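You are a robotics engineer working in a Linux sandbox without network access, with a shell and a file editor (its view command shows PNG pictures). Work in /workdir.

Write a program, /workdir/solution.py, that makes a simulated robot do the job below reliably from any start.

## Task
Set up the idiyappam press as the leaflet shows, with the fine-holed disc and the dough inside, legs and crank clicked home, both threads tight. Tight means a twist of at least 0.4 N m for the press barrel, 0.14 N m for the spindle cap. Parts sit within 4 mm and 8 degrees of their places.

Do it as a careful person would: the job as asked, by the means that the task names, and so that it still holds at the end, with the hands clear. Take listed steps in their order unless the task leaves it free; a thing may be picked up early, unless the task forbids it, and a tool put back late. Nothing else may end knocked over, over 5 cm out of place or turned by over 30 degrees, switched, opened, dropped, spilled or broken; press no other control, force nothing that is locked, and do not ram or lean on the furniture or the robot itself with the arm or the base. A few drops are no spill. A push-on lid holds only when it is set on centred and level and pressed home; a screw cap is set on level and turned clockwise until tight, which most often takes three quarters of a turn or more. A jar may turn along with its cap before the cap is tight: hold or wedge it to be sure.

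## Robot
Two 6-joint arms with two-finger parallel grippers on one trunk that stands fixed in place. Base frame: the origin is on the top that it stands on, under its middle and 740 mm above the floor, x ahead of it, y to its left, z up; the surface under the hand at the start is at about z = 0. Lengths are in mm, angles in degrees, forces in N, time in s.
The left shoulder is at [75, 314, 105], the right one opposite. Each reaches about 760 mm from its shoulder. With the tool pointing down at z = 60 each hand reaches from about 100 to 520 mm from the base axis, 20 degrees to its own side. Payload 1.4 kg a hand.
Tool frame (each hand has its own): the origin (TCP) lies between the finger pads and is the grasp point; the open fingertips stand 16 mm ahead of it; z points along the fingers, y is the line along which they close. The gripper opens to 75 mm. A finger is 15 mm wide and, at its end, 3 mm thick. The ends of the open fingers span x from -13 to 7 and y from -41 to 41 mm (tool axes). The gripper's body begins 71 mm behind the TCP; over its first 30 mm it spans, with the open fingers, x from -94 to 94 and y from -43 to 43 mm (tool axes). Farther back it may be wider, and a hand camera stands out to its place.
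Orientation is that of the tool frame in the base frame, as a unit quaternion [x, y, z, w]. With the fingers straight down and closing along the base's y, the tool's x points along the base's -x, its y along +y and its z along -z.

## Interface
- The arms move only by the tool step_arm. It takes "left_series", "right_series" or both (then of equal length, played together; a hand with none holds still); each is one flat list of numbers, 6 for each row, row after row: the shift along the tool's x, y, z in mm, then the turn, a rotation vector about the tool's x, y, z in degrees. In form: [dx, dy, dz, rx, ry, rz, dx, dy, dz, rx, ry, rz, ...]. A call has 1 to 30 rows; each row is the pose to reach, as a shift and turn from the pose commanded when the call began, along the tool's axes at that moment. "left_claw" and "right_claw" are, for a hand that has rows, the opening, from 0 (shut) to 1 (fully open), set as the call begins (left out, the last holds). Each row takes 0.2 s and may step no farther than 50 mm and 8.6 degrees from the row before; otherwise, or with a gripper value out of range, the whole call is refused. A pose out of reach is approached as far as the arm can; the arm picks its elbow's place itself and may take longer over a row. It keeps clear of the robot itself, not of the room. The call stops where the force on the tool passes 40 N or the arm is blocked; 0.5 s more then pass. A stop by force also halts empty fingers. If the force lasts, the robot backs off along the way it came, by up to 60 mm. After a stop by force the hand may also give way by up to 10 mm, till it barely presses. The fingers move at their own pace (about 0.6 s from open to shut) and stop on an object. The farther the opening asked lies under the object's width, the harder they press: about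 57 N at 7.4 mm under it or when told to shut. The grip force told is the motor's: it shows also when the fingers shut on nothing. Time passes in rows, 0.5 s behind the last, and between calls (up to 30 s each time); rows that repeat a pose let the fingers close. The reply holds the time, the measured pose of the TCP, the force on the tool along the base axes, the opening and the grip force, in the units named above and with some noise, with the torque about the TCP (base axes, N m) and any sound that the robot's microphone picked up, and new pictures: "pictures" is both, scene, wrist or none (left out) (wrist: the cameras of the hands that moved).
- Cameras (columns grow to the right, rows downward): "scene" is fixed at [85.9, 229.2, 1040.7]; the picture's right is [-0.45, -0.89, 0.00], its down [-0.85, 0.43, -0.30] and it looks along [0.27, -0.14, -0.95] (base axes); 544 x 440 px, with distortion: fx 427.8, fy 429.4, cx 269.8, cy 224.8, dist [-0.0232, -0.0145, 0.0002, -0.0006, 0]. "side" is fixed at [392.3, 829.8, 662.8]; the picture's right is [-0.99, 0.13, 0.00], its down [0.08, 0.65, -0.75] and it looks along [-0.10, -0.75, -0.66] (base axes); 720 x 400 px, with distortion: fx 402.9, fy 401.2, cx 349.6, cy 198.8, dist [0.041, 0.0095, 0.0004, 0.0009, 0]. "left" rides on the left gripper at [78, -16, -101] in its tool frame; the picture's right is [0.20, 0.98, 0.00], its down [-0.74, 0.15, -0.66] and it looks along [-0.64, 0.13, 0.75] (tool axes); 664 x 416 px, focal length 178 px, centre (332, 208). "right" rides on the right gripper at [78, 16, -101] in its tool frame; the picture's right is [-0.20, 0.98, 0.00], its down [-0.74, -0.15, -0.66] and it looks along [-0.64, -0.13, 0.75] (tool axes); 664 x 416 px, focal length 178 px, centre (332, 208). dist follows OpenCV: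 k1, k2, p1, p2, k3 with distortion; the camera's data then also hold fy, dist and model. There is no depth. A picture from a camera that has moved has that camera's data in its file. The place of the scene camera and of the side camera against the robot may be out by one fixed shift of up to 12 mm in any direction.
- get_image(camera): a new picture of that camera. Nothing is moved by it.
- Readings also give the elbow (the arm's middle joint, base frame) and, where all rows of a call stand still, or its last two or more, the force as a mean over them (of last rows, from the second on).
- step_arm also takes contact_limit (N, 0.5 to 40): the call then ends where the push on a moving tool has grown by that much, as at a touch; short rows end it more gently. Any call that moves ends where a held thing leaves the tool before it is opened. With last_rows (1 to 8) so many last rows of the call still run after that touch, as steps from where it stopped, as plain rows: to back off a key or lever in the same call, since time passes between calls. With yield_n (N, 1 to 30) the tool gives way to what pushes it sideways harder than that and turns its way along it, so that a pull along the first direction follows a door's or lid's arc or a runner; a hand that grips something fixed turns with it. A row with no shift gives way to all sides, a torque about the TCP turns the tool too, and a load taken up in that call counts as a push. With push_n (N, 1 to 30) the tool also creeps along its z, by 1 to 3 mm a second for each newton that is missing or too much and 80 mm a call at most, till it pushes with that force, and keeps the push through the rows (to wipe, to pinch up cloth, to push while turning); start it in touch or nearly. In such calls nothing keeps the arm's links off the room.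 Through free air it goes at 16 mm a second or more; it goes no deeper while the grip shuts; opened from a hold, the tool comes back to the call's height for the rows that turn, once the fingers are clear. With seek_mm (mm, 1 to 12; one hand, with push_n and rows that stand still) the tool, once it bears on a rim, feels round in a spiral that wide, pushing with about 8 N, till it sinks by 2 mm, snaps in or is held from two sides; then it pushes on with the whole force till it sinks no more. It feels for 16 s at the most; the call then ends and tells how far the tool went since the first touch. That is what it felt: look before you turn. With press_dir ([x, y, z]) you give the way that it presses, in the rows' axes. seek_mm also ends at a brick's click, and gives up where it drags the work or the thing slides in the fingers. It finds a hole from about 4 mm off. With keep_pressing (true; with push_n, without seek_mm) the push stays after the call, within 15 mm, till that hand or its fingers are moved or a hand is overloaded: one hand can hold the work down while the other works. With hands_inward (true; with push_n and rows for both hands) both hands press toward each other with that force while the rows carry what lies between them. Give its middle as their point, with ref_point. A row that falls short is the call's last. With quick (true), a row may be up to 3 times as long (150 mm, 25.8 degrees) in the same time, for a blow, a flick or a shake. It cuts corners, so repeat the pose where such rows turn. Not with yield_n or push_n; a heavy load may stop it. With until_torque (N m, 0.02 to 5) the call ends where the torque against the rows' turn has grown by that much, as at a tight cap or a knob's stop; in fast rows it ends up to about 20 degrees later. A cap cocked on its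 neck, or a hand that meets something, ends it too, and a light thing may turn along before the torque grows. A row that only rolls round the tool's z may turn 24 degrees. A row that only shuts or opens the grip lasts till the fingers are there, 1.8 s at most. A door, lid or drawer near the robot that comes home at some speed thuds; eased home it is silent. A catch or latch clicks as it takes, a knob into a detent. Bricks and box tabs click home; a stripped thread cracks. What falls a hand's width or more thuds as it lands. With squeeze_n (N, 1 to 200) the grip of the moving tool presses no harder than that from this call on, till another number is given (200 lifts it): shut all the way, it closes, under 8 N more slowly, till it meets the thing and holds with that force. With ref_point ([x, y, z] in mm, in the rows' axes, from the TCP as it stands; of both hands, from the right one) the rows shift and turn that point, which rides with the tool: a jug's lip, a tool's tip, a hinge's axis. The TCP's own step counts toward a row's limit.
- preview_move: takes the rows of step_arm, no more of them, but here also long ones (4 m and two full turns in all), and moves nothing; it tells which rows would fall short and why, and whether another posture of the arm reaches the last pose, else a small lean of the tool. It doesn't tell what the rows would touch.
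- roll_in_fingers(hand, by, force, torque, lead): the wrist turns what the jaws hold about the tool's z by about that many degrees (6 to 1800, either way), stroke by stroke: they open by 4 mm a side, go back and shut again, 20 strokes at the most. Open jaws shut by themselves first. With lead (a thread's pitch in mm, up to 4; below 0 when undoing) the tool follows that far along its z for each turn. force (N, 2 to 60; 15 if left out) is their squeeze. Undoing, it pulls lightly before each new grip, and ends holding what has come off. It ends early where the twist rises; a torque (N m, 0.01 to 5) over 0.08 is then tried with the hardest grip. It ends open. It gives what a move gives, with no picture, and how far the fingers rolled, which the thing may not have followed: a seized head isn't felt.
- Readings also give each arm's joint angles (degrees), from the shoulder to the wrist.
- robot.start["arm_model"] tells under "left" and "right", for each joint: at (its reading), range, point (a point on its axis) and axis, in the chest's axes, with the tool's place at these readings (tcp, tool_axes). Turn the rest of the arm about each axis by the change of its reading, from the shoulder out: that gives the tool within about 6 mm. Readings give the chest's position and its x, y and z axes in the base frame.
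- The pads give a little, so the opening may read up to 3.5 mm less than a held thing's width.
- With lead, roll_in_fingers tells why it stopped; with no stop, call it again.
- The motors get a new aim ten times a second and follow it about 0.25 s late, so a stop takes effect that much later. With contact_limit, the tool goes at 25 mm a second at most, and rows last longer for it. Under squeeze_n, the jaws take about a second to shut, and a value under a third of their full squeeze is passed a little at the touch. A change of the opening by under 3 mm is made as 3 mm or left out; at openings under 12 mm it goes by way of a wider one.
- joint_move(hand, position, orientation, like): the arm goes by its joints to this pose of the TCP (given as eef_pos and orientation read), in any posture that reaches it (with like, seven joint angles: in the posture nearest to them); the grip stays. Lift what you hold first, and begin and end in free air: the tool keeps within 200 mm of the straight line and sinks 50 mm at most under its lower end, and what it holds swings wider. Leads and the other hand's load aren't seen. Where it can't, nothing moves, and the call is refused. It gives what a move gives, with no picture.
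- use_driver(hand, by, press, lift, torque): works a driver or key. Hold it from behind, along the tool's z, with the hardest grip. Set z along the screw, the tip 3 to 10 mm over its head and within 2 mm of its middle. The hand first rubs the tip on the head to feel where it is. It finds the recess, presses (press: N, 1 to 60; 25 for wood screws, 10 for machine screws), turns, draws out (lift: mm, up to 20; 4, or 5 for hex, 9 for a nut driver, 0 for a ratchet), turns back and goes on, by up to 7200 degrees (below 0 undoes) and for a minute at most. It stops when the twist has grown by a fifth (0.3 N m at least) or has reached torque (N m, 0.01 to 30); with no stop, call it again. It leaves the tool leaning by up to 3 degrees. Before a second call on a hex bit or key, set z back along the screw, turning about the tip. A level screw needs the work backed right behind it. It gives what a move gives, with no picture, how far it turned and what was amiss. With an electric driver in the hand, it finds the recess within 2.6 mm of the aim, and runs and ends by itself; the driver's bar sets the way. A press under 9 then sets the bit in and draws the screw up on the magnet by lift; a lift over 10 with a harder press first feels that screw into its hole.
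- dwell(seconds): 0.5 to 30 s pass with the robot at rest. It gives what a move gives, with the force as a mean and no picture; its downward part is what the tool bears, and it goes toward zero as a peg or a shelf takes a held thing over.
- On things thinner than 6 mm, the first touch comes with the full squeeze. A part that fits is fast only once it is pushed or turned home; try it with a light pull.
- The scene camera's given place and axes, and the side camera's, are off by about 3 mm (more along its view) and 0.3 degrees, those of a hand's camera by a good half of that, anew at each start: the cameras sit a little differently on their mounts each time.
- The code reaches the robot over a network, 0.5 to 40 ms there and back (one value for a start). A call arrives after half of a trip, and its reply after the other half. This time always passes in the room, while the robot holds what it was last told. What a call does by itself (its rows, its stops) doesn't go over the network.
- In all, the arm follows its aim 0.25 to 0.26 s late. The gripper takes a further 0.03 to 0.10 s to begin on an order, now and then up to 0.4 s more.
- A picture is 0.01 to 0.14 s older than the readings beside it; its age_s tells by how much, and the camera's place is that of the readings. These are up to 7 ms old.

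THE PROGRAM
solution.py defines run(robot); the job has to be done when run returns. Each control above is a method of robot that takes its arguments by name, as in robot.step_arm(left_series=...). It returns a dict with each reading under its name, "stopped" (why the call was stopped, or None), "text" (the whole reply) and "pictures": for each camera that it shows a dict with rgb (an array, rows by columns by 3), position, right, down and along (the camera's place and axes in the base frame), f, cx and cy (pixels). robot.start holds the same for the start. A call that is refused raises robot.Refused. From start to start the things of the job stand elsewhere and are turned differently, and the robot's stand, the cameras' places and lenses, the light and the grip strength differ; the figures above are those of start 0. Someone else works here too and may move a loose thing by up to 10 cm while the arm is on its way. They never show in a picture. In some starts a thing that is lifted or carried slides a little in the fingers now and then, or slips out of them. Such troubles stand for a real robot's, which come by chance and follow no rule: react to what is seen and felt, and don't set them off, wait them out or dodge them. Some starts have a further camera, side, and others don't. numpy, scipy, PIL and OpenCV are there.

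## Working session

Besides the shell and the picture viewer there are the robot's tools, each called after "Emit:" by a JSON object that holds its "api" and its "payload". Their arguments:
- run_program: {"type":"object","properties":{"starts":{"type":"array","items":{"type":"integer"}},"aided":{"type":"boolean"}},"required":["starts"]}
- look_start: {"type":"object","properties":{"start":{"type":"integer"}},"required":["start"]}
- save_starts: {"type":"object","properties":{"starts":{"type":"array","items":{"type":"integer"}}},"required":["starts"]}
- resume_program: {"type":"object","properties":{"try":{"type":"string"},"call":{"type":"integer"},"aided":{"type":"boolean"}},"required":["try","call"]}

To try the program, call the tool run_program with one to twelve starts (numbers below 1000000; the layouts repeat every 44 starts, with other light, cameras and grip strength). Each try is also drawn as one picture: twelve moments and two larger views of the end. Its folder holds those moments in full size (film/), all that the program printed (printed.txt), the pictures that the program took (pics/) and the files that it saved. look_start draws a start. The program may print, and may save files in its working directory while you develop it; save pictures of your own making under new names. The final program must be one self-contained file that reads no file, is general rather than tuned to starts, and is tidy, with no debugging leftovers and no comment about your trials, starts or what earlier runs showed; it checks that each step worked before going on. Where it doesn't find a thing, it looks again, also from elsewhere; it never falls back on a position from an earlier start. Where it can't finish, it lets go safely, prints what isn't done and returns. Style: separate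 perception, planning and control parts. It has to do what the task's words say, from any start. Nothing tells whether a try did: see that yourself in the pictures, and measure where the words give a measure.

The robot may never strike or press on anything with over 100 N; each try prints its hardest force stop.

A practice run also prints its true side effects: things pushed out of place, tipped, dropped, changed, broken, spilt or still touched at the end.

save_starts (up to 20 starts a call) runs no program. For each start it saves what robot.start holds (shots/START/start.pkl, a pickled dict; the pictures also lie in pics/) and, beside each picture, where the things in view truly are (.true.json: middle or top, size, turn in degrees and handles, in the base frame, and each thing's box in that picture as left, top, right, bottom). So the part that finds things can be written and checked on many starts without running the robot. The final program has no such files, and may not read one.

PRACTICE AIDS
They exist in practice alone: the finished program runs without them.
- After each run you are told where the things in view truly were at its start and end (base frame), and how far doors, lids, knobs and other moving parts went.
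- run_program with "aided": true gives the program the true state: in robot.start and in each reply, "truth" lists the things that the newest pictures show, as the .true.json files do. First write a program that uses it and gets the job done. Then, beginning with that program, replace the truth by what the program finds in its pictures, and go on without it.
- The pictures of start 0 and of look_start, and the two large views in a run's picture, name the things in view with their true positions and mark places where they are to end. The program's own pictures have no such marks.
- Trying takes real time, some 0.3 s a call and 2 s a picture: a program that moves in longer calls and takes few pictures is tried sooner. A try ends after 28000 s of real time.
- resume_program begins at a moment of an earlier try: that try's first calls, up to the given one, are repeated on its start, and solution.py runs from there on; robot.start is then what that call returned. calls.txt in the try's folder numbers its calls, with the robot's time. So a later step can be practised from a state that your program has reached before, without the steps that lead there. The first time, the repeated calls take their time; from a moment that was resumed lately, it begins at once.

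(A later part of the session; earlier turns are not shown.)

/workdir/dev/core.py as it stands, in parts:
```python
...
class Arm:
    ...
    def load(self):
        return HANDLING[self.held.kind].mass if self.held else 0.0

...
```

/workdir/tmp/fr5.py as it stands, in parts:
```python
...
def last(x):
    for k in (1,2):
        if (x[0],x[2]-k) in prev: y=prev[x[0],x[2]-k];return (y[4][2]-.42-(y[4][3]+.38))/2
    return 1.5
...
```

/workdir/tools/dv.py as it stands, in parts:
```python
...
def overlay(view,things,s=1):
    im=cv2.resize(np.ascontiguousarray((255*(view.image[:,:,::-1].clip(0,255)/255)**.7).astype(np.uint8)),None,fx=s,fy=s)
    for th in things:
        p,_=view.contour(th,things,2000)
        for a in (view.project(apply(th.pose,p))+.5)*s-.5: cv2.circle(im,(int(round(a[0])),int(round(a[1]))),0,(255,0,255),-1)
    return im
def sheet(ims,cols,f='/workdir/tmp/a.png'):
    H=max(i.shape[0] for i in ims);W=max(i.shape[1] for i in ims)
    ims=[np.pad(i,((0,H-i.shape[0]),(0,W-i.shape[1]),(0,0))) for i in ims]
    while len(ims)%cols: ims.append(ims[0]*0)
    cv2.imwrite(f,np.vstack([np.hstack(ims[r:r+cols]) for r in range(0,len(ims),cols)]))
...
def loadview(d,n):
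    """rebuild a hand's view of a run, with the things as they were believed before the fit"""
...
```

Emit:
{"api": "run_program", "payload": {"starts": [97,98,103,142,144,189,184,52], "aided": true}}

```text
start 97: the program ran to its end; ended at 1632 s after 917 calls; force stops 0; side effects: none; picture: runs/030_start97/film.png
truly, at the start (base frame, mm): round press board middle [311.0, -114.0, 10.0], turned -85.0 degrees; noodle dish middle [301.0, 244.0, 14.0], turned -93.0 degrees; three-cornered bracket middle [300.0, 91.0, 15.0], turned -93.0 degrees; fine-holed disc middle [257.0, -369.0, 16.0], turned -98.0 degrees; rice dough roll middle [358.0, -294.0, 31.0], turned -98.0 degrees; brass piston middle [343.0, -370.0, 16.0], turned -98.0 degrees; press leg middle [440.0, 258.0, 54.0], turned -93.0 degrees; press leg middle [437.0, 203.0, 54.0], turned -93.0 degrees; press leg middle [435.0, 149.0, 54.0], turned -93.0 degrees; press barrel middle [439.0, -329.0, 44.0], turned -98.0 degrees; spindle cap middle [423.0, -442.0, 39.0], turned -98.0 degrees; press crank middle [328.0, -477.0, 23.0], turned -98.0 degrees; star-holed disc middle [268.0, -289.0, 16.0], turned -98.0 degrees; dark tray middle [343.0, -401.0, 7.0], turned -98.0 degrees; dark tray middle [337.0, 158.0, 10.0], turned -93.0 degrees; slotted disc middle [246.0, -448.0, 16.0], turned -98.0 degrees
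truly, at the end (base frame, mm): round press board middle [310.0, -115.0, 10.0], turned -88.0 degrees; noodle dish middle [311.0, -113.0, 30.0], turned -174.0 degrees; three-cornered bracket middle [326.0, -114.0, 101.0], turned -89.0 degrees; fine-holed disc middle [310.0, -115.0, 97.0], turned -44.0 degrees; rice dough roll middle [310.0, -115.0, 126.0], turned -43.0 degrees; brass piston middle [310.0, -115.0, 165.0], turned -162.0 degrees; press leg middle [278.0, -62.0, 54.0], turned -150.0 degrees; press leg middle [281.0, -169.0, 54.0], turned -149.0 degrees; press leg middle [372.0, -113.0, 54.0], turned -143.0 degrees; press barrel middle [310.0, -136.0, 139.0], turned -92.0 degrees; spindle cap middle [310.0, -115.0, 204.0], turned -39.0 degrees; press crank middle [311.0, -142.0, 246.0], turned -90.0 degrees; slotted disc middle [246.0, -448.0, 16.0], turned -98.0 degrees; dark tray middle [343.0, -401.0, 7.0], turned -98.0 degrees; star-holed disc middle [268.0, -289.0, 16.0], turned -98.0 degrees
Setback (set in the disc): stopped in row 5 (right hand): the held thing left the tool; the commanded pose is now the measured one
Setback (set in the dough): the dough is not where it was
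DROP 469 dough [ 390.2 -369.    42.1]
Setback (set in the dough): dropped on purpose
SLID? 514 dough [-1.7 -0.4 -8.3] 1
SLID? 517 dough [-2.4  0.4 -8. ] 0
DROP 538 piston [ 359.2 -200.3  200.7]
Setback (set in the piston): dropped on purpose
TIPPED 568 brass piston [412.0, -236.0, 12.0] 133
Setback (set in the piston): the piston had fallen over
TIPPED 628 brass piston [188.0, -31.0, 12.0] 133
Setback (set in the piston): the piston had fallen over
The press is set up.

start 98: the program ran to its end; ended at 1200 s after 726 calls; force stops 0; side effects: none; picture: runs/030_start98/film.png
truly, at the start (base frame, mm): round press board middle [323.0, -145.0, 10.0], turned -90.0 degrees; noodle dish middle [294.0, 252.0, 14.0], turned -92.0 degrees; three-cornered bracket middle [293.0, 99.0, 15.0], turned -92.0 degrees; fine-holed disc middle [244.0, -385.0, 16.0], turned -97.0 degrees; rice dough roll middle [344.0, -310.0, 31.0], turned -97.0 degrees; brass piston middle [329.0, -386.0, 16.0], turned -97.0 degrees; press leg middle [432.0, 267.0, 54.0], turned -92.0 degrees; press leg middle [430.0, 212.0, 54.0], turned -92.0 degrees; press leg middle [428.0, 157.0, 54.0], turned -92.0 degrees; press barrel middle [425.0, -344.0, 44.0], turned -97.0 degrees; spindle cap middle [411.0, -457.0, 39.0], turned -97.0 degrees; press crank middle [316.0, -493.0, 23.0], turned -97.0 degrees; dark tray middle [330.0, 165.0, 10.0], turned -92.0 degrees; star-holed disc middle [254.0, -306.0, 16.0], turned -97.0 degrees; dark tray middle [331.0, -417.0, 7.0], turned -97.0 degrees; press leaflet middle [603.0, -166.0, 133.0], turned -91.0 degrees
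truly, at the end (base frame, mm): round press board middle [324.0, -149.0, 10.0], turned -92.0 degrees; noodle dish middle [323.0, -147.0, 30.0], turned -172.0 degrees; three-cornered bracket middle [339.0, -150.0, 101.0], turned -93.0 degrees; fine-holed disc middle [323.0, -149.0, 97.0], turned -43.0 degrees; rice dough roll middle [323.0, -150.0, 126.0], turned -67.0 degrees; brass piston middle [324.0, -149.0, 165.0], turned -48.0 degrees; press leg middle [291.0, -201.0, 54.0], turned -154.0 degrees; press leg middle [295.0, -94.0, 54.0], turned -140.0 degrees; press leg middle [386.0, -151.0, 54.0], turned -140.0 degrees; press barrel middle [322.0, -170.0, 139.0], turned -95.0 degrees; spindle cap middle [324.0, -149.0, 204.0], turned -42.0 degrees; press crank middle [323.0, -177.0, 246.0], turned -92.0 degrees; slotted disc middle [234.0, -465.0, 16.0], turned -97.0 degrees; dark tray middle [331.0, -417.0, 7.0], turned -97.0 degrees; star-holed disc middle [254.0, -306.0, 16.0], turned -97.0 degrees
DROP 56 leg [422.  155.3  43.1]
Setback (set in leg 1): dropped on purpose
DROP 219 bracket [273.1  94.3  47.4]
Setback (set in the bracket): dropped on purpose
The press is set up.

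start 103: the program ran to its end; ended at 1574 s after 778 calls; force stops 0; side effects: none; picture: runs/030_start103/film.png
truly, at the start (base frame, mm): round press board middle [305.0, 164.0, 10.0], turned -84.0 degrees; noodle dish middle [280.0, 542.0, 14.0], turned -78.0 degrees; three-cornered bracket middle [318.0, 394.0, 15.0], turned -78.0 degrees; fine-holed disc middle [249.0, -81.0, 16.0], turned -97.0 degrees; rice dough roll middle [350.0, -5.0, 31.0], turned -97.0 degrees; brass piston middle [335.0, -81.0, 16.0], turned -97.0 degrees; press leg middle [410.0, 592.0, 54.0], turned -78.0 degrees; press leg middle [422.0, 538.0, 54.0], turned -78.0 degrees; press leg middle [434.0, 484.0, 54.0], turned -78.0 degrees; press barrel middle [431.0, -40.0, 44.0], turned -97.0 degrees; spindle cap middle [417.0, -152.0, 39.0], turned -97.0 degrees; press crank middle [321.0, -188.0, 23.0], turned -97.0 degrees; dark tray middle [337.0, 468.0, 10.0], turned -78.0 degrees; dark tray middle [336.0, -112.0, 7.0], turned -97.0 degrees; slotted disc middle [239.0, -160.0, 16.0], turned -97.0 degrees; press leaflet middle [615.0, 170.0, 133.0], turned -90.0 degrees
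truly, at the end (base frame, mm): round press board middle [306.0, 166.0, 10.0], turned -86.0 degrees; noodle dish middle [307.0, 167.0, 30.0], turned -127.0 degrees; three-cornered bracket middle [321.0, 167.0, 101.0], turned -87.0 degrees; fine-holed disc middle [305.0, 167.0, 97.0], turned -67.0 degrees; rice dough roll middle [135.0, 532.0, 27.0], turned -102.0 degrees; brass piston middle [335.0, -81.0, 16.0], turned -97.0 degrees; press leg middle [367.0, 170.0, 54.0], turned -158.0 degrees; press leg middle [278.0, 110.0, 54.0], turned -154.0 degrees; press leg middle [271.0, 217.0, 54.0], turned -129.0 degrees; press barrel middle [305.0, 145.0, 139.0], turned -91.0 degrees; spindle cap middle [417.0, -152.0, 39.0], turned -97.0 degrees; press crank middle [321.0, -188.0, 23.0], turned -97.0 degrees; dark tray middle [337.0, 468.0, 10.0], turned -78.0 degrees
Setback (look over the table): a hand's pictures do not agree with the scene camera's
Setback (set in the dish): the dish is not where it was
Setback (set in the barrel): the barrel is not where it was
DROP 492 dough [381.3 -36.8 216.7]
Setback (set in the dough): dropped on purpose
TIPPED 522 rice dough roll [416.0, -52.0, 23.0] 90
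Setback (set in the dough): the dough had fallen over
TIPPED 579 rice dough roll [139.0, 81.0, 19.0] 90
Setback (set in the dough): the dough had fallen over
Setback (set in the dough): the dough is not to be found
Setback (set in the dough): the dough is not to be found
Setback (set in the dough): the dough is not to be found
Setback (set in the dough): the dough is not to be found
Setback (set in the dough): the dough is not to be found
Not done: set in the dough, set in the piston, set in the cap, screw the cap tight, set in the crank

start 142: the program ran to its end; ended at 963 s after 554 calls; force stops 0; side effects: none; picture: runs/030_start142/film.png
truly, at the start (base frame, mm): round press board middle [323.0, -145.0, 10.0], turned -90.0 degrees; noodle dish middle [294.0, 252.0, 14.0], turned -92.0 degrees; three-cornered bracket middle [293.0, 99.0, 15.0], turned -92.0 degrees; fine-holed disc middle [244.0, -385.0, 16.0], turned -97.0 degrees; rice dough roll middle [344.0, -310.0, 31.0], turned -97.0 degrees; brass piston middle [329.0, -386.0, 16.0], turned -97.0 degrees; press leg middle [432.0, 267.0, 54.0], turned -92.0 degrees; press leg middle [430.0, 212.0, 54.0], turned -92.0 degrees; press leg middle [428.0, 157.0, 54.0], turned -92.0 degrees; press barrel middle [425.0, -344.0, 44.0], turned -97.0 degrees; spindle cap middle [411.0, -457.0, 39.0], turned -97.0 degrees; press crank middle [316.0, -493.0, 23.0], turned -97.0 degrees; dark tray middle [330.0, 165.0, 10.0], turned -92.0 degrees; star-holed disc middle [254.0, -306.0, 16.0], turned -97.0 degrees; dark tray middle [331.0, -417.0, 7.0], turned -97.0 degrees; press leaflet middle [603.0, -166.0, 133.0], turned -91.0 degrees
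truly, at the end (base frame, mm): round press board middle [323.0, -145.0, 10.0], turned -90.0 degrees; noodle dish middle [322.0, -142.0, 30.0], turned -113.0 degrees; three-cornered bracket middle [338.0, -145.0, 101.0], turned -90.0 degrees; fine-holed disc middle [279.0, -356.0, 6.0], turned -88.0 degrees; rice dough roll middle [348.0, -306.0, 31.0], turned -98.0 degrees; brass piston middle [332.0, -383.0, 16.0], turned -98.0 degrees; press leg middle [292.0, -91.0, 54.0], turned -147.0 degrees; press leg middle [292.0, -198.0, 54.0], turned -145.0 degrees; press leg middle [385.0, -145.0, 54.0], turned -126.0 degrees; press barrel middle [429.0, -342.0, 44.0], turned -98.0 degrees; spindle cap middle [413.0, -455.0, 39.0], turned -98.0 degrees; press crank middle [318.0, -489.0, 23.0], turned -98.0 degrees; slotted disc middle [236.0, -461.0, 16.0], turned -98.0 degrees; dark tray middle [333.0, -414.0, 7.0], turned -98.0 degrees; star-holed disc middle [258.0, -302.0, 16.0], turned -98.0 degrees
DROP 173 bracket [318.1  33.6 108.2]
Setback (set in the bracket): dropped on purpose
TIPPED 203 three-cornered bracket [332.0, 21.0, 22.0] 7
Setback (set in the disc): stopped in row 4 (right hand): the held thing left the tool; the commanded pose is now the measured one
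Setback (set in the disc): the fingers do not hold the disc
Setback (set in the disc): the fingers do not hold the disc
Setback (set in the disc): the fingers do not hold the disc
Setback (set in the disc): the fingers do not hold the disc
Setback (set in the disc): the fingers do not hold the disc
Setback (set in the disc): the fingers do not hold the disc
Setback (set in the disc): the fingers do not hold the disc
Not done: set in the disc, set in the barrel, screw the barrel tight, set in the dough, set in the piston, set in the cap, screw the cap tight, set in the crank

start 144: the program ran to its end; ended at 1694 s after 1001 calls; force stops 0; side effects: none; picture: runs/030_start144/film.png
truly, at the start (base frame, mm): round press board middle [319.0, -146.0, 10.0], turned -90.0 degrees; noodle dish middle [319.0, 211.0, 14.0], turned -92.0 degrees; three-cornered bracket middle [319.0, 58.0, 15.0], turned -92.0 degrees; fine-holed disc middle [240.0, -385.0, 16.0], turned -93.0 degrees; rice dough roll middle [334.0, -301.0, 31.0], turned -93.0 degrees; brass piston middle [325.0, -379.0, 16.0], turned -93.0 degrees; press leg middle [457.0, 226.0, 54.0], turned -92.0 degrees; press leg middle [456.0, 171.0, 54.0], turned -92.0 degrees; press leg middle [454.0, 116.0, 54.0], turned -92.0 degrees; press barrel middle [418.0, -330.0, 44.0], turned -93.0 degrees; spindle cap middle [412.0, -443.0, 39.0], turned -93.0 degrees; press crank middle [320.0, -486.0, 23.0], turned -93.0 degrees; dark tray middle [328.0, -409.0, 7.0], turned -93.0 degrees; star-holed disc middle [244.0, -305.0, 16.0], turned -93.0 degrees; dark tray middle [356.0, 124.0, 10.0], turned -92.0 degrees; press leaflet middle [616.0, -152.0, 133.0], turned -91.0 degrees
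truly, at the end (base frame, mm): round press board middle [253.0, -158.0, 10.0], turned -65.0 degrees; noodle dish middle [254.0, -158.0, 30.0], turned -68.0 degrees; three-cornered bracket middle [267.0, -152.0, 101.0], turned -66.0 degrees; fine-holed disc middle [252.0, -159.0, 97.0], turned -34.0 degrees; rice dough roll middle [252.0, -158.0, 126.0], turned -57.0 degrees; brass piston middle [253.0, -158.0, 165.0], turned -24.0 degrees; press leg middle [248.0, -220.0, 54.0], turned -154.0 degrees; press leg middle [202.0, -123.0, 54.0], turned -109.0 degrees; press leg middle [309.0, -132.0, 54.0], turned -111.0 degrees; press barrel middle [260.0, -179.0, 139.0], turned -72.0 degrees; spindle cap middle [253.0, -159.0, 204.0], turned -34.0 degrees; press crank middle [269.0, -136.0, 246.0], turned 55.0 degrees; slotted disc middle [236.0, -465.0, 16.0], turned -93.0 degrees; dark tray middle [329.0, -409.0, 7.0], turned -93.0 degrees; star-holed disc middle [244.0, -305.0, 16.0], turned -93.0 degrees
Setback (set in leg 3): the press is not where it was
Setback (set in leg 3): the press is not where it was
Setback (set in leg 3): the press is not where it was
Setback (set in leg 3): the leg does not show in the fingers
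DROP 456 bracket [302.   37.9  60.5]
Setback (set in the bracket): dropped on purpose
DROP 764 cap [ 402.7 -447.    38.4]
Setback (set in the cap): dropped on purpose
The press is set up.

start 189: the program ran to its end; ended at 1282 s after 757 calls; force stops 0; side effects: none; picture: runs/030_start189/film.png
truly, at the start (base frame, mm): round press board middle [309.0, -125.0, 10.0], turned -88.0 degrees; noodle dish middle [314.0, 216.0, 14.0], turned -90.0 degrees; three-cornered bracket middle [320.0, 63.0, 15.0], turned -90.0 degrees; fine-holed disc middle [235.0, -384.0, 16.0], turned -89.0 degrees; rice dough roll middle [323.0, -294.0, 31.0], turned -89.0 degrees; brass piston middle [320.0, -372.0, 16.0], turned -89.0 degrees; press leg middle [452.0, 236.0, 54.0], turned -90.0 degrees; press leg middle [452.0, 181.0, 54.0], turned -90.0 degrees; press leg middle [452.0, 126.0, 54.0], turned -90.0 degrees; press barrel middle [408.0, -316.0, 44.0], turned -89.0 degrees; spindle cap middle [411.0, -430.0, 39.0], turned -89.0 degrees; press crank middle [322.0, -479.0, 23.0], turned -89.0 degrees; dark tray middle [325.0, -402.0, 7.0], turned -89.0 degrees; star-holed disc middle [233.0, -304.0, 16.0], turned -89.0 degrees; dark tray middle [354.0, 131.0, 10.0], turned -90.0 degrees; slotted disc middle [237.0, -464.0, 16.0], turned -89.0 degrees
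truly, at the end (base frame, mm): round press board middle [309.0, -127.0, 10.0], turned -89.0 degrees; noodle dish middle [308.0, -128.0, 30.0], turned -51.0 degrees; three-cornered bracket middle [324.0, -127.0, 101.0], turned -90.0 degrees; fine-holed disc middle [308.0, -127.0, 97.0], turned -59.0 degrees; rice dough roll middle [308.0, -127.0, 126.0], turned -55.0 degrees; brass piston middle [309.0, -127.0, 165.0], turned -52.0 degrees; press leg middle [371.0, -126.0, 54.0], turned -137.0 degrees; press leg middle [278.0, -181.0, 54.0], turned -141.0 degrees; press leg middle [277.0, -74.0, 54.0], turned -129.0 degrees; press barrel middle [307.0, -148.0, 139.0], turned -93.0 degrees; spindle cap middle [309.0, -127.0, 204.0], turned -33.0 degrees; press crank middle [330.0, -144.0, 246.0], turned -37.0 degrees; slotted disc middle [237.0, -464.0, 16.0], turned -89.0 degrees; dark tray middle [325.0, -402.0, 7.0], turned -89.0 degrees; star-holed disc middle [233.0, -304.0, 16.0], turned -89.0 degrees
Setback (set in the dish): the dish is not where it was
DROP 207 bracket [304.6  50.6 150.6]
Setback (set in the bracket): dropped on purpose
TIPPED 237 three-cornered bracket [338.0, 8.0, 21.0] 10
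DROP 517 cap [ 399.5 -425.3   38. ]
Setback (set in the cap): dropped on purpose
The press is set up.

start 184: the program ran to its end; ended at 1594 s after 771 calls; force stops 0; side effects: none; picture: runs/030_start184/film.png
truly, at the start (base frame, mm): round press board middle [364.0, 67.0, 10.0], turned -100.0 degrees; noodle dish middle [278.0, 442.0, 14.0], turned -91.0 degrees; three-cornered bracket middle [281.0, 289.0, 15.0], turned -91.0 degrees; fine-holed disc middle [274.0, -188.0, 16.0], turned -91.0 degrees; rice dough roll middle [366.0, -102.0, 31.0], turned -91.0 degrees; brass piston middle [359.0, -180.0, 16.0], turned -91.0 degrees; press leg middle [417.0, 459.0, 54.0], turned -91.0 degrees; press leg middle [416.0, 404.0, 54.0], turned -91.0 degrees; press leg middle [415.0, 349.0, 54.0], turned -91.0 degrees; press barrel middle [450.0, -128.0, 44.0], turned -91.0 degrees; spindle cap middle [448.0, -241.0, 39.0], turned -91.0 degrees; press crank middle [357.0, -287.0, 23.0], turned -91.0 degrees; dark tray middle [317.0, 356.0, 10.0], turned -91.0 degrees; dark tray middle [363.0, -210.0, 7.0], turned -91.0 degrees; slotted disc middle [272.0, -268.0, 16.0], turned -91.0 degrees; star-holed disc middle [275.0, -108.0, 16.0], turned -91.0 degrees
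truly, at the end (base frame, mm): round press board middle [249.0, -37.0, 10.0], turned -81.0 degrees; noodle dish middle [256.0, -46.0, 30.0], turned -129.0 degrees; three-cornered bracket middle [264.0, -35.0, 101.0], turned -81.0 degrees; fine-holed disc middle [248.0, -37.0, 97.0], turned -45.0 degrees; rice dough roll middle [247.0, -38.0, 126.0], turned -70.0 degrees; brass piston middle [249.0, -38.0, 165.0], turned -53.0 degrees; press leg middle [226.0, -95.0, 54.0], turned -144.0 degrees; press leg middle [210.0, 11.0, 54.0], turned -121.0 degrees; press leg middle [310.0, -28.0, 54.0], turned -114.0 degrees; press barrel middle [250.0, -58.0, 139.0], turned -85.0 degrees; spindle cap middle [249.0, -37.0, 210.0], turned -41.0 degrees; press crank middle [357.0, -347.0, 23.0], turned -89.0 degrees; dark tray middle [317.0, 356.0, 10.0], turned -91.0 degrees; slotted disc middle [271.0, -332.0, 16.0], turned -89.0 degrees
DROP 58 leg [411.8 346.6  45.9]
Setback (set in leg 1): dropped on purpose
Setback (set in the barrel): the barrel is not where it was
Setback (set in the cap): the cap does not show in its place
Setback (set in the cap): the press is not where it was
Setback (set in the cap): the press is not where it was
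Setback (set in the cap): the press is not where it was
Setback (set in the cap): the press is not where it was
Setback (set in the cap): the press is not where it was
Setback (set in the cap): the press is not where it was
Setback (set in the cap): the press is not where it was
Not done: set in the cap, screw the cap tight, set in the crank

start 52: the program ran to its end; ended at 1438 s after 797 calls; force stops 0; side effects: none; picture: runs/030_start52/film.png
truly, at the start (base frame, mm): round press board middle [364.0, 67.0, 10.0], turned -100.0 degrees; noodle dish middle [278.0, 442.0, 14.0], turned -91.0 degrees; three-cornered bracket middle [281.0, 289.0, 15.0], turned -91.0 degrees; fine-holed disc middle [274.0, -188.0, 16.0], turned -91.0 degrees; rice dough roll middle [366.0, -102.0, 31.0], turned -91.0 degrees; brass piston middle [359.0, -180.0, 16.0], turned -91.0 degrees; press leg middle [417.0, 459.0, 54.0], turned -91.0 degrees; press leg middle [416.0, 404.0, 54.0], turned -91.0 degrees; press leg middle [415.0, 349.0, 54.0], turned -91.0 degrees; press barrel middle [450.0, -128.0, 44.0], turned -91.0 degrees; spindle cap middle [448.0, -241.0, 39.0], turned -91.0 degrees; press crank middle [357.0, -287.0, 23.0], turned -91.0 degrees; dark tray middle [317.0, 356.0, 10.0], turned -91.0 degrees; dark tray middle [363.0, -210.0, 7.0], turned -91.0 degrees; slotted disc middle [272.0, -268.0, 16.0], turned -91.0 degrees; star-holed disc middle [275.0, -108.0, 16.0], turned -91.0 degrees
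truly, at the end (base frame, mm): round press board middle [364.0, 66.0, 10.0], turned -103.0 degrees; noodle dish middle [364.0, 69.0, 30.0], turned -167.0 degrees; three-cornered bracket middle [379.0, 62.0, 101.0], turned -104.0 degrees; fine-holed disc middle [364.0, 66.0, 97.0], turned -66.0 degrees; rice dough roll middle [365.0, 66.0, 126.0], turned -91.0 degrees; brass piston middle [365.0, 66.0, 165.0], turned -71.0 degrees; press leg middle [322.0, 21.0, 54.0], turned -167.0 degrees; press leg middle [346.0, 125.0, 54.0], turned -144.0 degrees; press leg middle [424.0, 52.0, 54.0], turned -137.0 degrees; press barrel middle [357.0, 46.0, 139.0], turned -107.0 degrees; spindle cap middle [364.0, 66.0, 204.0], turned -50.0 degrees; press crank middle [357.0, 40.0, 246.0], turned -105.0 degrees; dark tray middle [317.0, 356.0, 10.0], turned -91.0 degrees; slotted disc middle [272.0, -268.0, 16.0], turned -91.0 degrees
DROP 169 bracket [284.3 224.2 105. ]
Setback (set in the bracket): dropped on purpose
TIPPED 199 three-cornered bracket [306.0, 219.0, 22.0] 6
Setback (set in the bracket): the bracket is not to be found
TIPPED 234 three-cornered bracket [306.0, 219.0, 22.0] 6
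SLID? 245 bracket [-0.1 -0.  -9.3] 7
SLID? 248 bracket [-0.4 -0.2 -7.5] 6
DROP 496 piston [ 365.9 -186.1  208.3]
Setback (set in the piston): dropped on purpose
Setback (set in the piston): the piston does not show in its place
SLID? 780 crank [-3.3 -0.3 -3.2] 9
The press is set up.
```

```bash
cd /workdir; export OMP_NUM_THREADS=1; cat > tmp/track.py <<'E'
import pickle,sys,numpy as np
d=sys.argv[1];f=open(f'runs/{d}/rec.pkl','rb');last={}
while True:
    try: n,name,kw,r=pickle.load(f)
    except EOFError: break
    for t in r.get('truth') or []:
        if any(k in t['name'] for k in sys.argv[2:]):
            k=t['name']+(str(t['centre'][1]>-150) if 'tray' in t['name'] else '');v=(*t['centre'],t['yaw'],t.get('tilt',0))
            if k not in last or np.abs(np.subtract(v,last[k])).max()>2.5: print(n,name,k,v);last[k]=v
E
python tmp/track.py 030_start144 board; grep -n "SETBACK\|STEP" runs/030_start144/out.txt | head -12; echo; python tmp/track.py 030_start184 board crank slotted; grep -n "SETBACK\|STEP" runs/030_start184/out.txt | tail -18 | cut -c1-100
```

```text
1 joint_move round press board (319.0, -146.0, 10.0, -90.0, 0)
108 step_arm round press board (314.0, -148.0, 10.0, -87.0, 0)
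164 step_arm round press board (308.0, -153.0, 10.0, -83.0, 0)
223 step_arm round press board (301.0, -157.0, 10.0, -78.0, 0)
225 step_arm round press board (295.0, -161.0, 10.0, -74.0, 0)
228 step_arm round press board (291.0, -166.0, 10.0, -71.0, 0)
237 step_arm round press board (285.0, -171.0, 10.0, -66.0, 0)
240 step_arm round press board (279.0, -174.0, 10.0, -62.0, 0)
247 step_arm round press board (274.0, -174.0, 10.0, -59.0, 0)
250 step_arm round press board (271.0, -174.0, 10.0, -57.0, 0)
257 step_arm round press board (264.0, -174.0, 10.0, -53.0, 0)
327 step_arm round press board (260.0, -168.0, 10.0, -56.0, 0)
336 step_arm round press board (256.0, -161.0, 10.0, -60.0, 0)
341 step_arm round press board (253.0, -158.0, 10.0, -62.0, 0)
967 step_arm round press board (254.0, -159.0, 10.0, -65.0, 0)
44:  47  === STEP 0 leg clock 83.9 cpu 44.29
74:  72  === STEP 1 leg clock 148.0 cpu 45.95
105:  98  === STEP 2 leg clock 180.1 cpu 47.45
117: 109  !!! SETBACK the press is not where it was
151: 153  === STEP 2 leg clock 274.8 cpu 57.11
164: 165  !!! SETBACK the press is not where it was
200: 213  === STEP 2 leg clock 383.3 cpu 68.61
258: 259  !!! SETBACK the press is not where it was
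296: 311  === STEP 2 leg clock 536.3 cpu 85.38
333: 342  !!! SETBACK the leg does not show in the fingers
365: 382  === STEP 2 leg clock 658.1 cpu 110.73
395: 407  === STEP 3 dish clock 713.4 cpu 112.87

1 joint_move round press board (364.0, 67.0, 10.0, -100.0, 0)
1 joint_move press crank (357.0, -287.0, 23.0, -91.0, 0)
1 joint_move slotted disc (272.0, -268.0, 16.0, -91.0, 0)
558 step_arm round press board (355.0, 37.0, 10.0, -105.0, 0)
594 step_arm round press board (342.0, 16.0, 10.0, -106.0, 0)
594 step_arm press crank (356.0, -292.0, 23.0, -91.0, 0)
596 step_arm slotted disc (271.0, -274.0, 16.0, -91.0, 0)
632 step_arm round press board (350.0, 10.0, 10.0, -95.0, 0)
632 step_arm press crank (357.0, -312.0, 23.0, -93.0, 0)
632 step_arm slotted disc (273.0, -291.0, 16.0, -93.0, 0)
634 step_arm round press board (335.0, -10.0, 10.0, -91.0, 0)
634 step_arm press crank (357.0, -319.0, 23.0, -92.0, 0)
634 step_arm slotted disc (273.0, -298.0, 16.0, -92.0, 0)
659 step_arm round press board (333.0, 4.0, 10.0, -94.0, 0)
661 step_arm round press board (309.0, -24.0, 10.0, -90.0, 0)
661 step_arm press crank (356.0, -332.0, 23.0, -91.0, 0)
661 step_arm slotted disc (272.0, -313.0, 16.0, -91.0, 0)
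692 step_arm round press board (291.0, -41.0, 10.0, -84.0, 0)
692 step_arm press crank (357.0, -347.0, 23.0, -89.0, 0)
692 step_arm slotted disc (271.0, -331.0, 16.0, -89.0, 0)
728 step_arm round press board (271.0, -13.0, 10.0, -81.0, 0)
768 step_arm round press board (249.0, -37.0, 10.0, -81.0, 0)
454: 456  === STEP 8 dough clock 760.4 cpu 86.41
483: 481  === STEP 9 piston clock 794.6 cpu 89.29
512: 506  === STEP 10 cap clock 825.5 cpu 92.52
537: 527  !!! SETBACK the cap does not show in its place
556: 557  === STEP 10 cap clock 923.4 cpu 219.53
559: 559  !!! SETBACK the press is not where it was
580: 593  === STEP 10 cap clock 1026.3 cpu 413.06
583: 595  !!! SETBACK the press is not where it was
606: 633  === STEP 10 cap clock 1137.2 cpu 627.26
609: 635  !!! SETBACK the press is not where it was
631: 660  === STEP 10 cap clock 1227.2 cpu 839.04
634: 662  !!! SETBACK the press is not where it was
658: 691  === STEP 10 cap clock 1329.3 cpu 1105.07
661: 693  !!! SETBACK the press is not where it was
687: 727  === STEP 10 cap clock 1437.2 cpu 1422.75
690: 729  !!! SETBACK the press is not where it was
713: 767  === STEP 10 cap clock 1551.1 cpu 1684.13
716: 769  !!! SETBACK the press is not where it was
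```

```bash
cd /workdir; export OMP_NUM_THREADS=1; awk '$1>=44 && $1<=110' runs/030_start144/out.txt | grep -v "found.*\(disc\|cap\|crank\|piston\|dough\|barrel\)" | cut -c1-170 | head -75
```

```text
  45  travel right [240.5 114.6 165. ] 9 30 gap 75.0
  47  travel right [ 112.7 -547.7  230.4] -78 22 gap 75.0
  47  found tray@[352.9 122.1   0. ] err[-3.1 -1.9  0. ] yaw-0.2 tilt 0.0/0
  47  found tray@[ 322.9 -412.3    0. ] err[ -33.1 -536.3    0. ] yaw-1.1 tilt 0.0/0
  47  found board@[ 314.2 -148.3   -0. ] err[-4.8 -2.3 -0. ] yaw-0.3 tilt 0.0/0
  47  found bracket@[300.   56.1   4. ] err[-3.6 -2.4  0. ] yaw-0.2 tilt 0.0/0
  47  found dish@[316.3 208.9   4. ] err[-2.7 -2.1  0. ] yaw-0.0 tilt 0.0/0
  47  found leg@[450.2 113.3   7. ] err[-3.8 -2.7 -0. ] yaw0.0 tilt 0.0/0
  47  found leg@[452.4 168.3   7. ] err[-3.6 -2.7 -0. ] yaw-0.0 tilt 0.0/0
  47  found leg@[454.9 223.5   7. ] err[-2.1 -2.5 -0. ] yaw-0.0 tilt 0.0/0
  47  left [-0.3  0.   0.5 -1.3 -0.3 -1.7  0.7 -0.4 -0.6  0.1 -0.  -0.  -6.3  0.6  1.6 -0.1 -0.5 -0. ]
  47  right [-0.6  0.1  0.2  1.1 -0.9  0.   0.7  0.2  4.1  0.  -0.1 -0.1  0.2 -2.5 -0.5 -0.  -0.6 -0. ]
  47  cpu 44.29
  47  === STEP 0 leg clock 83.9 cpu 44.29
  48  travel left [450.2 113.3 120. ] -11 31 gap 40.1
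  49  sight_part 0.63 leg@[450.2 113.3   6.8] err[-3.8 -2.7 -0.2] yaw0.0 tilt 0.0/0 trim [-0.9  0.3 -1.1 -0.8  1.6  0.6]
  50  approach z 96.81 miss [-0.8 -0.4 -0.7] [-0.1  0.4 -0.5] F [0.4 0.3 1.6] gap 40.1
  51  approach z 84.81 miss [-0.6  0.4 -0.5] [-0.3  0.4 -0.1] F [-1.1 -0.1  1.2] gap 40.1
  52  sight_part 0.56 leg@[450.2 113.3   6.7] err[-3.8 -2.7 -0.3] yaw0.0 tilt 0.0/0 trim [-0.7  0.2 -0.8 -1.8  1.1  0.8]
  53  approach z 79.7 miss [-0.1  0.1  0.3] [-0.2  0.4  0. ] F [0.6 0.2 2.1] gap 40.1
  54  approach z 74.7 miss [-0.8 -0.4 -0.9] [-0.2  0.4 -0.1] F [0.5 0.4 1.7] gap 40.1
  55  fingers 0 -> 13.1
  57  travel left [ 375.9 -148.3   99.8] -55 31 gap 13.1
  58  sight_held 0.56 [0.5 0.1 0. ] [ 0.3 -0.3  0. ] 0.56 [ 0.5  0.2 -0.1] [0.8 0.1 0. ]
  58  sight_press 0.67 board@[ 314.2 -148.3   -0. ] err[-4.8 -2.3 -0. ] yaw-0.3 tilt 0.0/0 trim [-0.1  0.5 -1.5 -0.5 -0.8 -0.7]
  58  TRUE-taken [-0.5  0.2  0.9] tilt 1 0.84 TRUE-grip [-0.7  0.1  0.8] 0.91
  59  approach z 30.0 miss [ 1.3 -0.7 -3.4] [-0.  -0.   0.6] F [-3.9  3.9 -1.5] gap 13.1
  60  approach z 25.0 miss [ 1.1 -2.3  0.1] [-0.3 -0.1  0.2] F [ 2.9 -3.8 -0.7] gap 13.1
  61  sight_held 0.57 [0.5 0.1 0. ] [ 0.3 -0.3  0. ] 0.58 [ 0.4  0.4 -0.3] [ 1.5  0.7 -0.1]
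  61  sight_press 0.68 board@[ 314.1 -148.3   -0. ] err[-4.9 -2.3 -0. ] yaw-0.2 tilt 0.0/0 trim [-0.4  0.8 -1.8 -0.4 -0.5 -0.5]
  61  TRUE-taken [-0.7 -0.1  1.1] tilt 0 0.55 TRUE-grip [-1.  -0.3  1.1] 0.24
  62  approach z 19.0 miss [ 0.  -0.1 -1.4] [0.  0.1 0.1] F [ 3.3 -7.1  1. ] gap 13.1
  63  approach z 13.0 miss [ 0.2  0.5 -1.5] [-0.   0.   0.2] F [ 4.5 -6.4  1.1] gap 13.1
  64  approach z 7.0 miss [-0.3 -0.4  0.6] [-0.1  0.   0.1] F [ 5.  -5.5  0.9] gap 13.1
  65  press 6 hd -54.95 lag 0.04 miss [-0.5  0.3 -0.9] z 6.11 F [0.  0.8 3.9] M -0.02 gap 13.1
  66  press 10 hd -54.95 lag -0.06 miss [-1.7  0.1 -1.9] z 5.14 F [ 1.2 -2.   9.8] M 0.01 gap 13.1
  67  press 14 hd -54.95 lag -0.14 miss [-2.7  1.4 -3.3] z 3.66 F [-2.6  2.3 10.8] M -0.04 gap 13.1
  68  > ['heard: snap']
  68  press 17 hd -54.95 lag -0.15 miss [-3.3  1.9 -5.2] z 1.82 F [-1.2  1.3 14. ] M 0.03 gap 13.1
  69  press 0.0 hd -55.1 lag 0.22 miss [ 3.1 -2.2  4.5] z 6.31 F [-0.3 -0.1  0. ] M -0.04 gap 13.1
  70  fingers 36 -> 36.3
  72  sight_press 0.64 board@[ 313.9 -148.2   -0. ] err[-5.1 -2.2 -0. ] yaw-0.1 tilt 0.0/0 trim [ 0.7  0.4 -1.3 -0.6  0.1 -1.1]
  72  sight_fitted 0.52 leg@[ 376.3 -148.9    6. ] err[-4.7 -2.9 -1. ] yaw0.0 tilt 0.6/0 off [ 0.4 -0.6 -1. ]
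  72  === STEP 1 leg clock 148.0 cpu 45.95
  73  travel left [452.4 168.3 120. ] -19 10 gap 40.3
  74  sight_part 0.56 leg@[452.4 168.3   6.9] err[-3.6 -2.7 -0.1] yaw0.0 tilt 0.0/0 trim [-2.2  0.2 -2.   0.4 -0.1 -0.5]
  75  approach z 96.91 miss [-0.3  1.  -0.1] [-0.1  0.3  0.1] F [ 5.5 -2.4  1.6] gap 40.3
  76  approach z 84.91 miss [-0.5  0.5  0.3] [-0.1  0.1  0. ] F [ 5.1 -1.   2.2] gap 40.3
  77  sight_part 0.57 leg@[452.6 168.4   6.8] err[-3.4 -2.6 -0.2] yaw0.0 tilt 0.0/0 trim [-0.4  0.5 -2.4  0.1 -1.1 -0. ]
  78  approach z 79.76 miss [-1.5  0.5 -3.5] [0.2 0.4 0. ] F [-3.9  1.9 -1.4] gap 40.3
  79  approach z 74.76 miss [-0.  -0.9  0.1] [ 0.2 -0.1 -0.2] F [ 2.8 -1.3  0. ] gap 40.3
  80  fingers 0 -> 12.9
  82  travel left [283.3 -94.8 103.3] -61 10 gap 12.9
  83  sight_held 0.47 [ 0.1 -0.1 -0. ] [ 0.1 -0.   0. ] 0.47 [ 0.3 -0.2 -0.8] [ 0.6  0.3 -0.1]
  83  sight_press 0.64 board@[ 314.  -147.9   -0. ] err[-5.  -1.9 -0. ] yaw-0.3 tilt 0.0/0 | leg@[ 376.4 -148.7    7. ] err[-4.6 -2.7 -0. ] yaw0.0 tilt 0.0/0 trim [ 0.  -
  83  TRUE-taken [-0.5 -0.9  0.3] tilt 1 1.04 TRUE-grip [-0.7 -0.9  0.3] 0.95
  84  approach z 30.0 miss [-0.6  0.7 -0.8] [0.  0.1 0.3] F [ 3.  -5.   0.6] gap 12.9
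  85  approach z 25.0 miss [-0.7 -0.9  1.9] [-0.2 -0.1  0.1] F [ 2.1 -3.9  0. ] gap 12.9
  86  sight_held 0.48 [ 0.3 -0.3 -0.1] [-0.  -0.1  0. ] 0.49 [ 0.4 -0.4 -0.6] [ 0.2  0.1 -0.1]
  86  sight_press 0.61 board@[ 314.  -147.8   -0. ] err[-5.  -1.8 -0. ] yaw-0.4 tilt 0.0/0 | leg@[ 376.4 -148.8    7. ] err[-4.6 -2.8 -0. ] yaw-0.0 tilt 0.0/0 trim [ 1.5 
  86  TRUE-taken [-0.4 -0.3  0.4] tilt 0 0.31 TRUE-grip [-0.7 -0.4  0.5] 0.39
  87  approach z 19.0 miss [ 1.   0.8 -0.1] [-0.1 -0.   0.5] F [ 2.4 -4.5 -1.5] gap 12.9
  88  approach z 13.0 miss [0.5 0.4 0.8] [ 0.  -0.1  0.3] F [ 4.  -5.7  1.2] gap 12.9
  89  approach z 7.0 miss [0.3 0.1 1.5] [ 0.1 -0.2  0.2] F [ 3.7 -4.8  1.2] gap 12.9
  90  press 6 hd -60.72 lag 0.15 miss [-0.2 -0.  -0. ] z 6.99 F [ 1.6 -1.6  6. ] M 0.03 gap 12.9
  91  press 10 hd -60.72 lag -0.03 miss [-0.5 -0.  -0.8] z 6.25 F [-1.4  0.1  7.5] M 0.01 gap 12.9
  92  press 14 hd -60.72 lag 0.13 miss [-0.   0.4 -1.3] z 5.72 F [ 0.  -1.7 13.3] M 0.0 gap 12.9
  93  press 17 hd -60.72 lag -0.06 miss [-1.   0.2 -1.7] z 5.32 F [ 0.9 -0.8 15.6] M 0.0 gap 12.9
  94  > ['heard: snap']
  94  press 20 hd -60.72 lag 0.21 miss [ 0.4  1.1 -3.2] z 3.8 F [ 1.2 -3.1 18.9] M 0.05 gap 12.9
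  95  press 0.0 hd -60.52 lag -0.19 miss [-0.3 -1.   2.8] z 6.58 F [ 0.   0.5 -1. ] M -0.01 gap 12.9
  96  fingers 36 -> 35.9
  98  sight_press 0.58 board@[ 313.9 -147.9   -0. ] err[-4.1 -1.9 -0. ] yaw0.4 tilt 0.0/0 | leg@[ 376.3 -148.     7. ] err[-3.7 -2.  -0. ] yaw0.0 tilt 0.0/0 trim [ 1.5 -0
  98  sight_fitted 0.0 leg@[ 286.5 -201.6    7.9] err[-93.5 -55.6   0.9] yaw-0.0 tilt 0.9/0 off [3.3 0.1 0.9]
  98  === STEP 2 leg clock 180.1 cpu 47.45
```

```bash
cd /workdir; export OMP_NUM_THREADS=1; awk '$1>=506 && $1<=560' runs/030_start184/out.txt | grep -v "travel.* 165. \]\|travel.* 230. \]" | cut -c1-200
```

```text
 506  sight_press 0.59 board@[362.1  64.2  -0. ] err[-0.9 -2.8 -0. ] yaw0.3 tilt 0.0/0 | dough@[362.1  64.7  99. ] err[-0.9 -3.3 -0. ] yaw-0.0 tilt 0.0/0 trim [-3.2  1.3 -0.7 -0.2 -0.7 -0.9]
 506  sight_fitted 0.55 piston@[364.   64.4 152.2] err[-0.  -2.6 -0.8] yaw-0.0 tilt 1.6/0 off [ 1.7 -0.1 -0.8]
 506  === STEP 10 cap clock 825.5 cpu 92.52
 507  travel left [122.  533.3 222.1] 79 18 gap 19.8
 508  travel right [ 447.8 -244.4   60.5] 8 31 gap 75.0
 509  sight_part 0.64 cap@[ 447.4 -244.8    4. ] err[-0.6 -3.8  0. ] yaw-0.0 tilt 0.0/0 trim [-0.6  0.6  0.5 -2.4 -2.7 -2.1]
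 510  approach z 37.53 miss [-0.7 -0.6 -1.2] [ 0.1 -0.1  0.2] F [-1.3 -1.   1.4] gap 75.0
 511  approach z 25.53 miss [-0.1 -1.1 -1.3] [-0.2  0.5  0.2] F [-0.1 -0.9  2.1] gap 75.0
 512  sight_part 0.62 cap@[ 447.4 -245.     3.8] err[-0.6 -4.  -0.2] yaw-0.0 tilt 0.0/0 trim [-1.3  1.2 -0.  -2.3 -2.1 -1.1]
 513  approach z 20.33 miss [ 0.7 -0.4  2. ] [-0.1  0.2  0. ] F [ 1.  -1.2  2. ] gap 75.0
 514  approach z 15.33 miss [-0.4  0.6 -0.6] [-0.1  0.1  0.2] F [-0.3 -0.9  1.8] gap 75.0
 515  fingers 0 -> 57.2
 517  travel right [362.   64.1 204.3] 50 31 gap 57.2
 518  sight_held 0.65 [ 0.7  0.3 -0. ] [ 1.  -0.4  0. ] 0.66 [ 1.1  0.7 -0.1] [ 1.1 -0.6  0.1]
 518  sight_press 0.57 board@[362.5  63.9  -0. ] err[-0.5 -3.1 -0. ] yaw-0.1 tilt 0.0/0 | piston@[364.3  64.1 153. ] err[ 0.3 -2.9 -0. ] yaw-0.0 tilt 0.0/0 trim [-0.8 -0.   0.1 -0.3 -1.8 -1.1]
 518  TRUE-taken [ 0.2 -0.1 -0.7] tilt 1 0.42 TRUE-grip [-0.5  0.3 -0.7] 1.47
 519  approach z 189.0 miss [-1.3 -1.  -5.1] [-0.3  0.7 -0. ] F [-1.5 -1.9 -2.3] gap 57.2
 520  approach z 184.0 miss [-0.4 -1.4 -4.8] [-0.3  0.6 -0.2] F [7.1 8.2 2.9] gap 57.2
 521  sight_held 0.64 [ 0.7  0.4 -0. ] [ 0.9 -0.4 -0. ] 0.65 [ 1.1  0.8 -0.2] [ 1.1 -0.6 -0.3]
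 521  sight_press 0.53 board@[362.3  63.9  -0. ] err[-0.7 -3.1 -0. ] yaw0.0 tilt 0.0/0 | piston@[364.2  64.1 153. ] err[ 0.2 -2.9 -0. ] yaw-0.0 tilt 0.0/0 trim [ 0.4 -0.3  0.1  0.  -0.9 -0.7]
 521  TRUE-taken [ 1.8 -0.4 -1.5] tilt 2 1.63 TRUE-grip [ 1.1 -0.1 -1.4] 0.69
 522  approach z 175.0 miss [-0.2 -0.2  0. ] [ 0.2  0.1 -0.1] F [4.  6.3 2.6] gap 57.2
 523  press 6 hd 50.35 lag 0.02 miss [-1.2 -0.1  0. ] z 175.0 F [1.8 2.  6.2] M 0.01 gap 57.2
 524  press 0.0 hd 50.37 lag -0.06 miss [1.2 0.1 0.4] z 175.42 F [-2.6 -4.1 -5.7] M 0.02 gap 57.2
 525  fingers 75 -> 75.0
 527  sight_press 0.31 board@[361.3  63.4  -0. ] err[-1.7 -3.6 -0. ] yaw-0.7 tilt 0.0/0 | piston@[363.2  63.5 153. ] err[-0.8 -3.5 -0. ] yaw0.0 tilt 0.0/0 trim [ 2.2  1.7  0.3 -3.9  2.5 -4.1]
 527  sight_fitted 0.14 cap@[360.4  63.6 175.4] err[-2.6 -3.4  0.4] yaw-0.0 tilt 2.1/0 off [-1.   0.   0.4]
 527  !!! SETBACK the cap does not show in its place
 529  travel right [ 106.8 -572.1  239.2] -77 26 gap 75.0
 529  LOOK AGAIN 6
 543  travel left [122.  533.3 222.1] 79 18 gap 75.0
 556  travel right [ 106.8 -572.1  239.2] -77 26 gap 75.0
 557  stock cpu 219.53 missing {'cap': 1}
 557  NEW board@[362.5  64.1  -0. ] err[-0.5 -2.9 -0. ] yaw0.3 tilt 0.0/0
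 557  === STEP 10 cap clock 923.4 cpu 219.53
 558  travel left [362.7  64.3 205.5] -38 22 gap 74.6
 559  sight_press 0.16 board@[362.4  65.4  -0. ] err[ 7.4 28.4 -0. ] yaw0.1 tilt 0.0/0 | piston@[364.2  65.4 153. ] err[10.2 28.4 -0. ] yaw-0.0 tilt 0.0/0 trim [ 2.3  0.3  0.1  0.2 -0.6  1.4]
 559  !!! SETBACK the press is not where it was
```

```bash
cd /workdir; export OMP_NUM_THREADS=1; awk '$1>=99 && $1<=112' runs/030_start144/out.txt | cut -c1-200; python - <<'E'
import sys;sys.path.insert(0,'tools')
from dv import *
v=loadview('030_start184',527);w=loadview('030_start184',521);x=loadview('030_start184',506)
sheet([overlay(v,v.bench.press),overlay(w,w.bench.press),overlay(v,[]),overlay(x,[])],2)
E
```

```text
  99  travel left [454.9 223.5 120. ] -11 10 gap 39.9
 100  sight_part 0.51 leg@[454.6 223.1   6.9] err[-2.4 -2.9 -0.1] yaw-0.0 tilt 0.0/0 trim [-2.   0.4 -1.5 -1.   0.2 -0.7]
 101  approach z 96.88 miss [ 0.9 -0.5 -0.3] [ 0.1  0.3 -0.3] F [ 3.3 -0.1 -0.1] gap 39.9
 102  approach z 84.88 miss [ 0.1 -0.4 -0.5] [ 0.1  0.2 -0.2] F [ 4.9 -1.8  1.9] gap 39.9
 103  sight_part 0.59 leg@[454.8 223.    6.7] err[-2.2 -3.  -0.3] yaw-0.0 tilt 0.0/0 trim [-1.   0.8 -2.5 -0.7  1.2 -0.7]
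 104  approach z 79.7 miss [0.5 0.1 1.6] [-0.   0.  -0.1] F [ 5.4 -2.2  0.6] gap 39.9
 105  approach z 74.7 miss [-0.4  0.2  0.4] [-0.   0.1 -0.1] F [ 5.2 -1.3  0.4] gap 39.9
 106  fingers 0 -> 13.1
 108  travel left [282.4 -94.3 103.2] -61 10 gap 13.1
 109  sight_held 0.52 [ 0.2 -0.4  0. ] [-0.3 -0.2 -0. ] 0.52 [ 0.3 -0.5 -0.2] [-0.2 -0.1  0. ]
 109  sight_press 0.24 board@[ 313.1 -150.5   -0. ] err[-0.9 -2.5 -0. ] yaw1.9 tilt 0.0/0 | leg@[ 286.8 -206.6    7. ] err[-89.2 -61.6   0. ] yaw0.0 tilt 0.0/0 trim [ 0.8 -0.9  0.6 -0.3 -0.8  1.2]
 109  !!! SETBACK the press is not where it was
 110  PUT DOWN [454.8 223.    6.7] 0.0
 111  travel left [454.7 223.1 119.9] -11 10 gap 13.1
 112  sight_part 0.7 tray@[352.9 122.1   0. ] err[-3.1 -1.9  0. ] yaw-0.2 tilt 0.0/0 | tray@[ 322.9 -412.3    0. ] err[-5.1 -3.3  0. ] yaw-0.1 tilt 0.0/0 trim [ 0.2  0.2 -1.2 -1.1  1.3  0.4]
```

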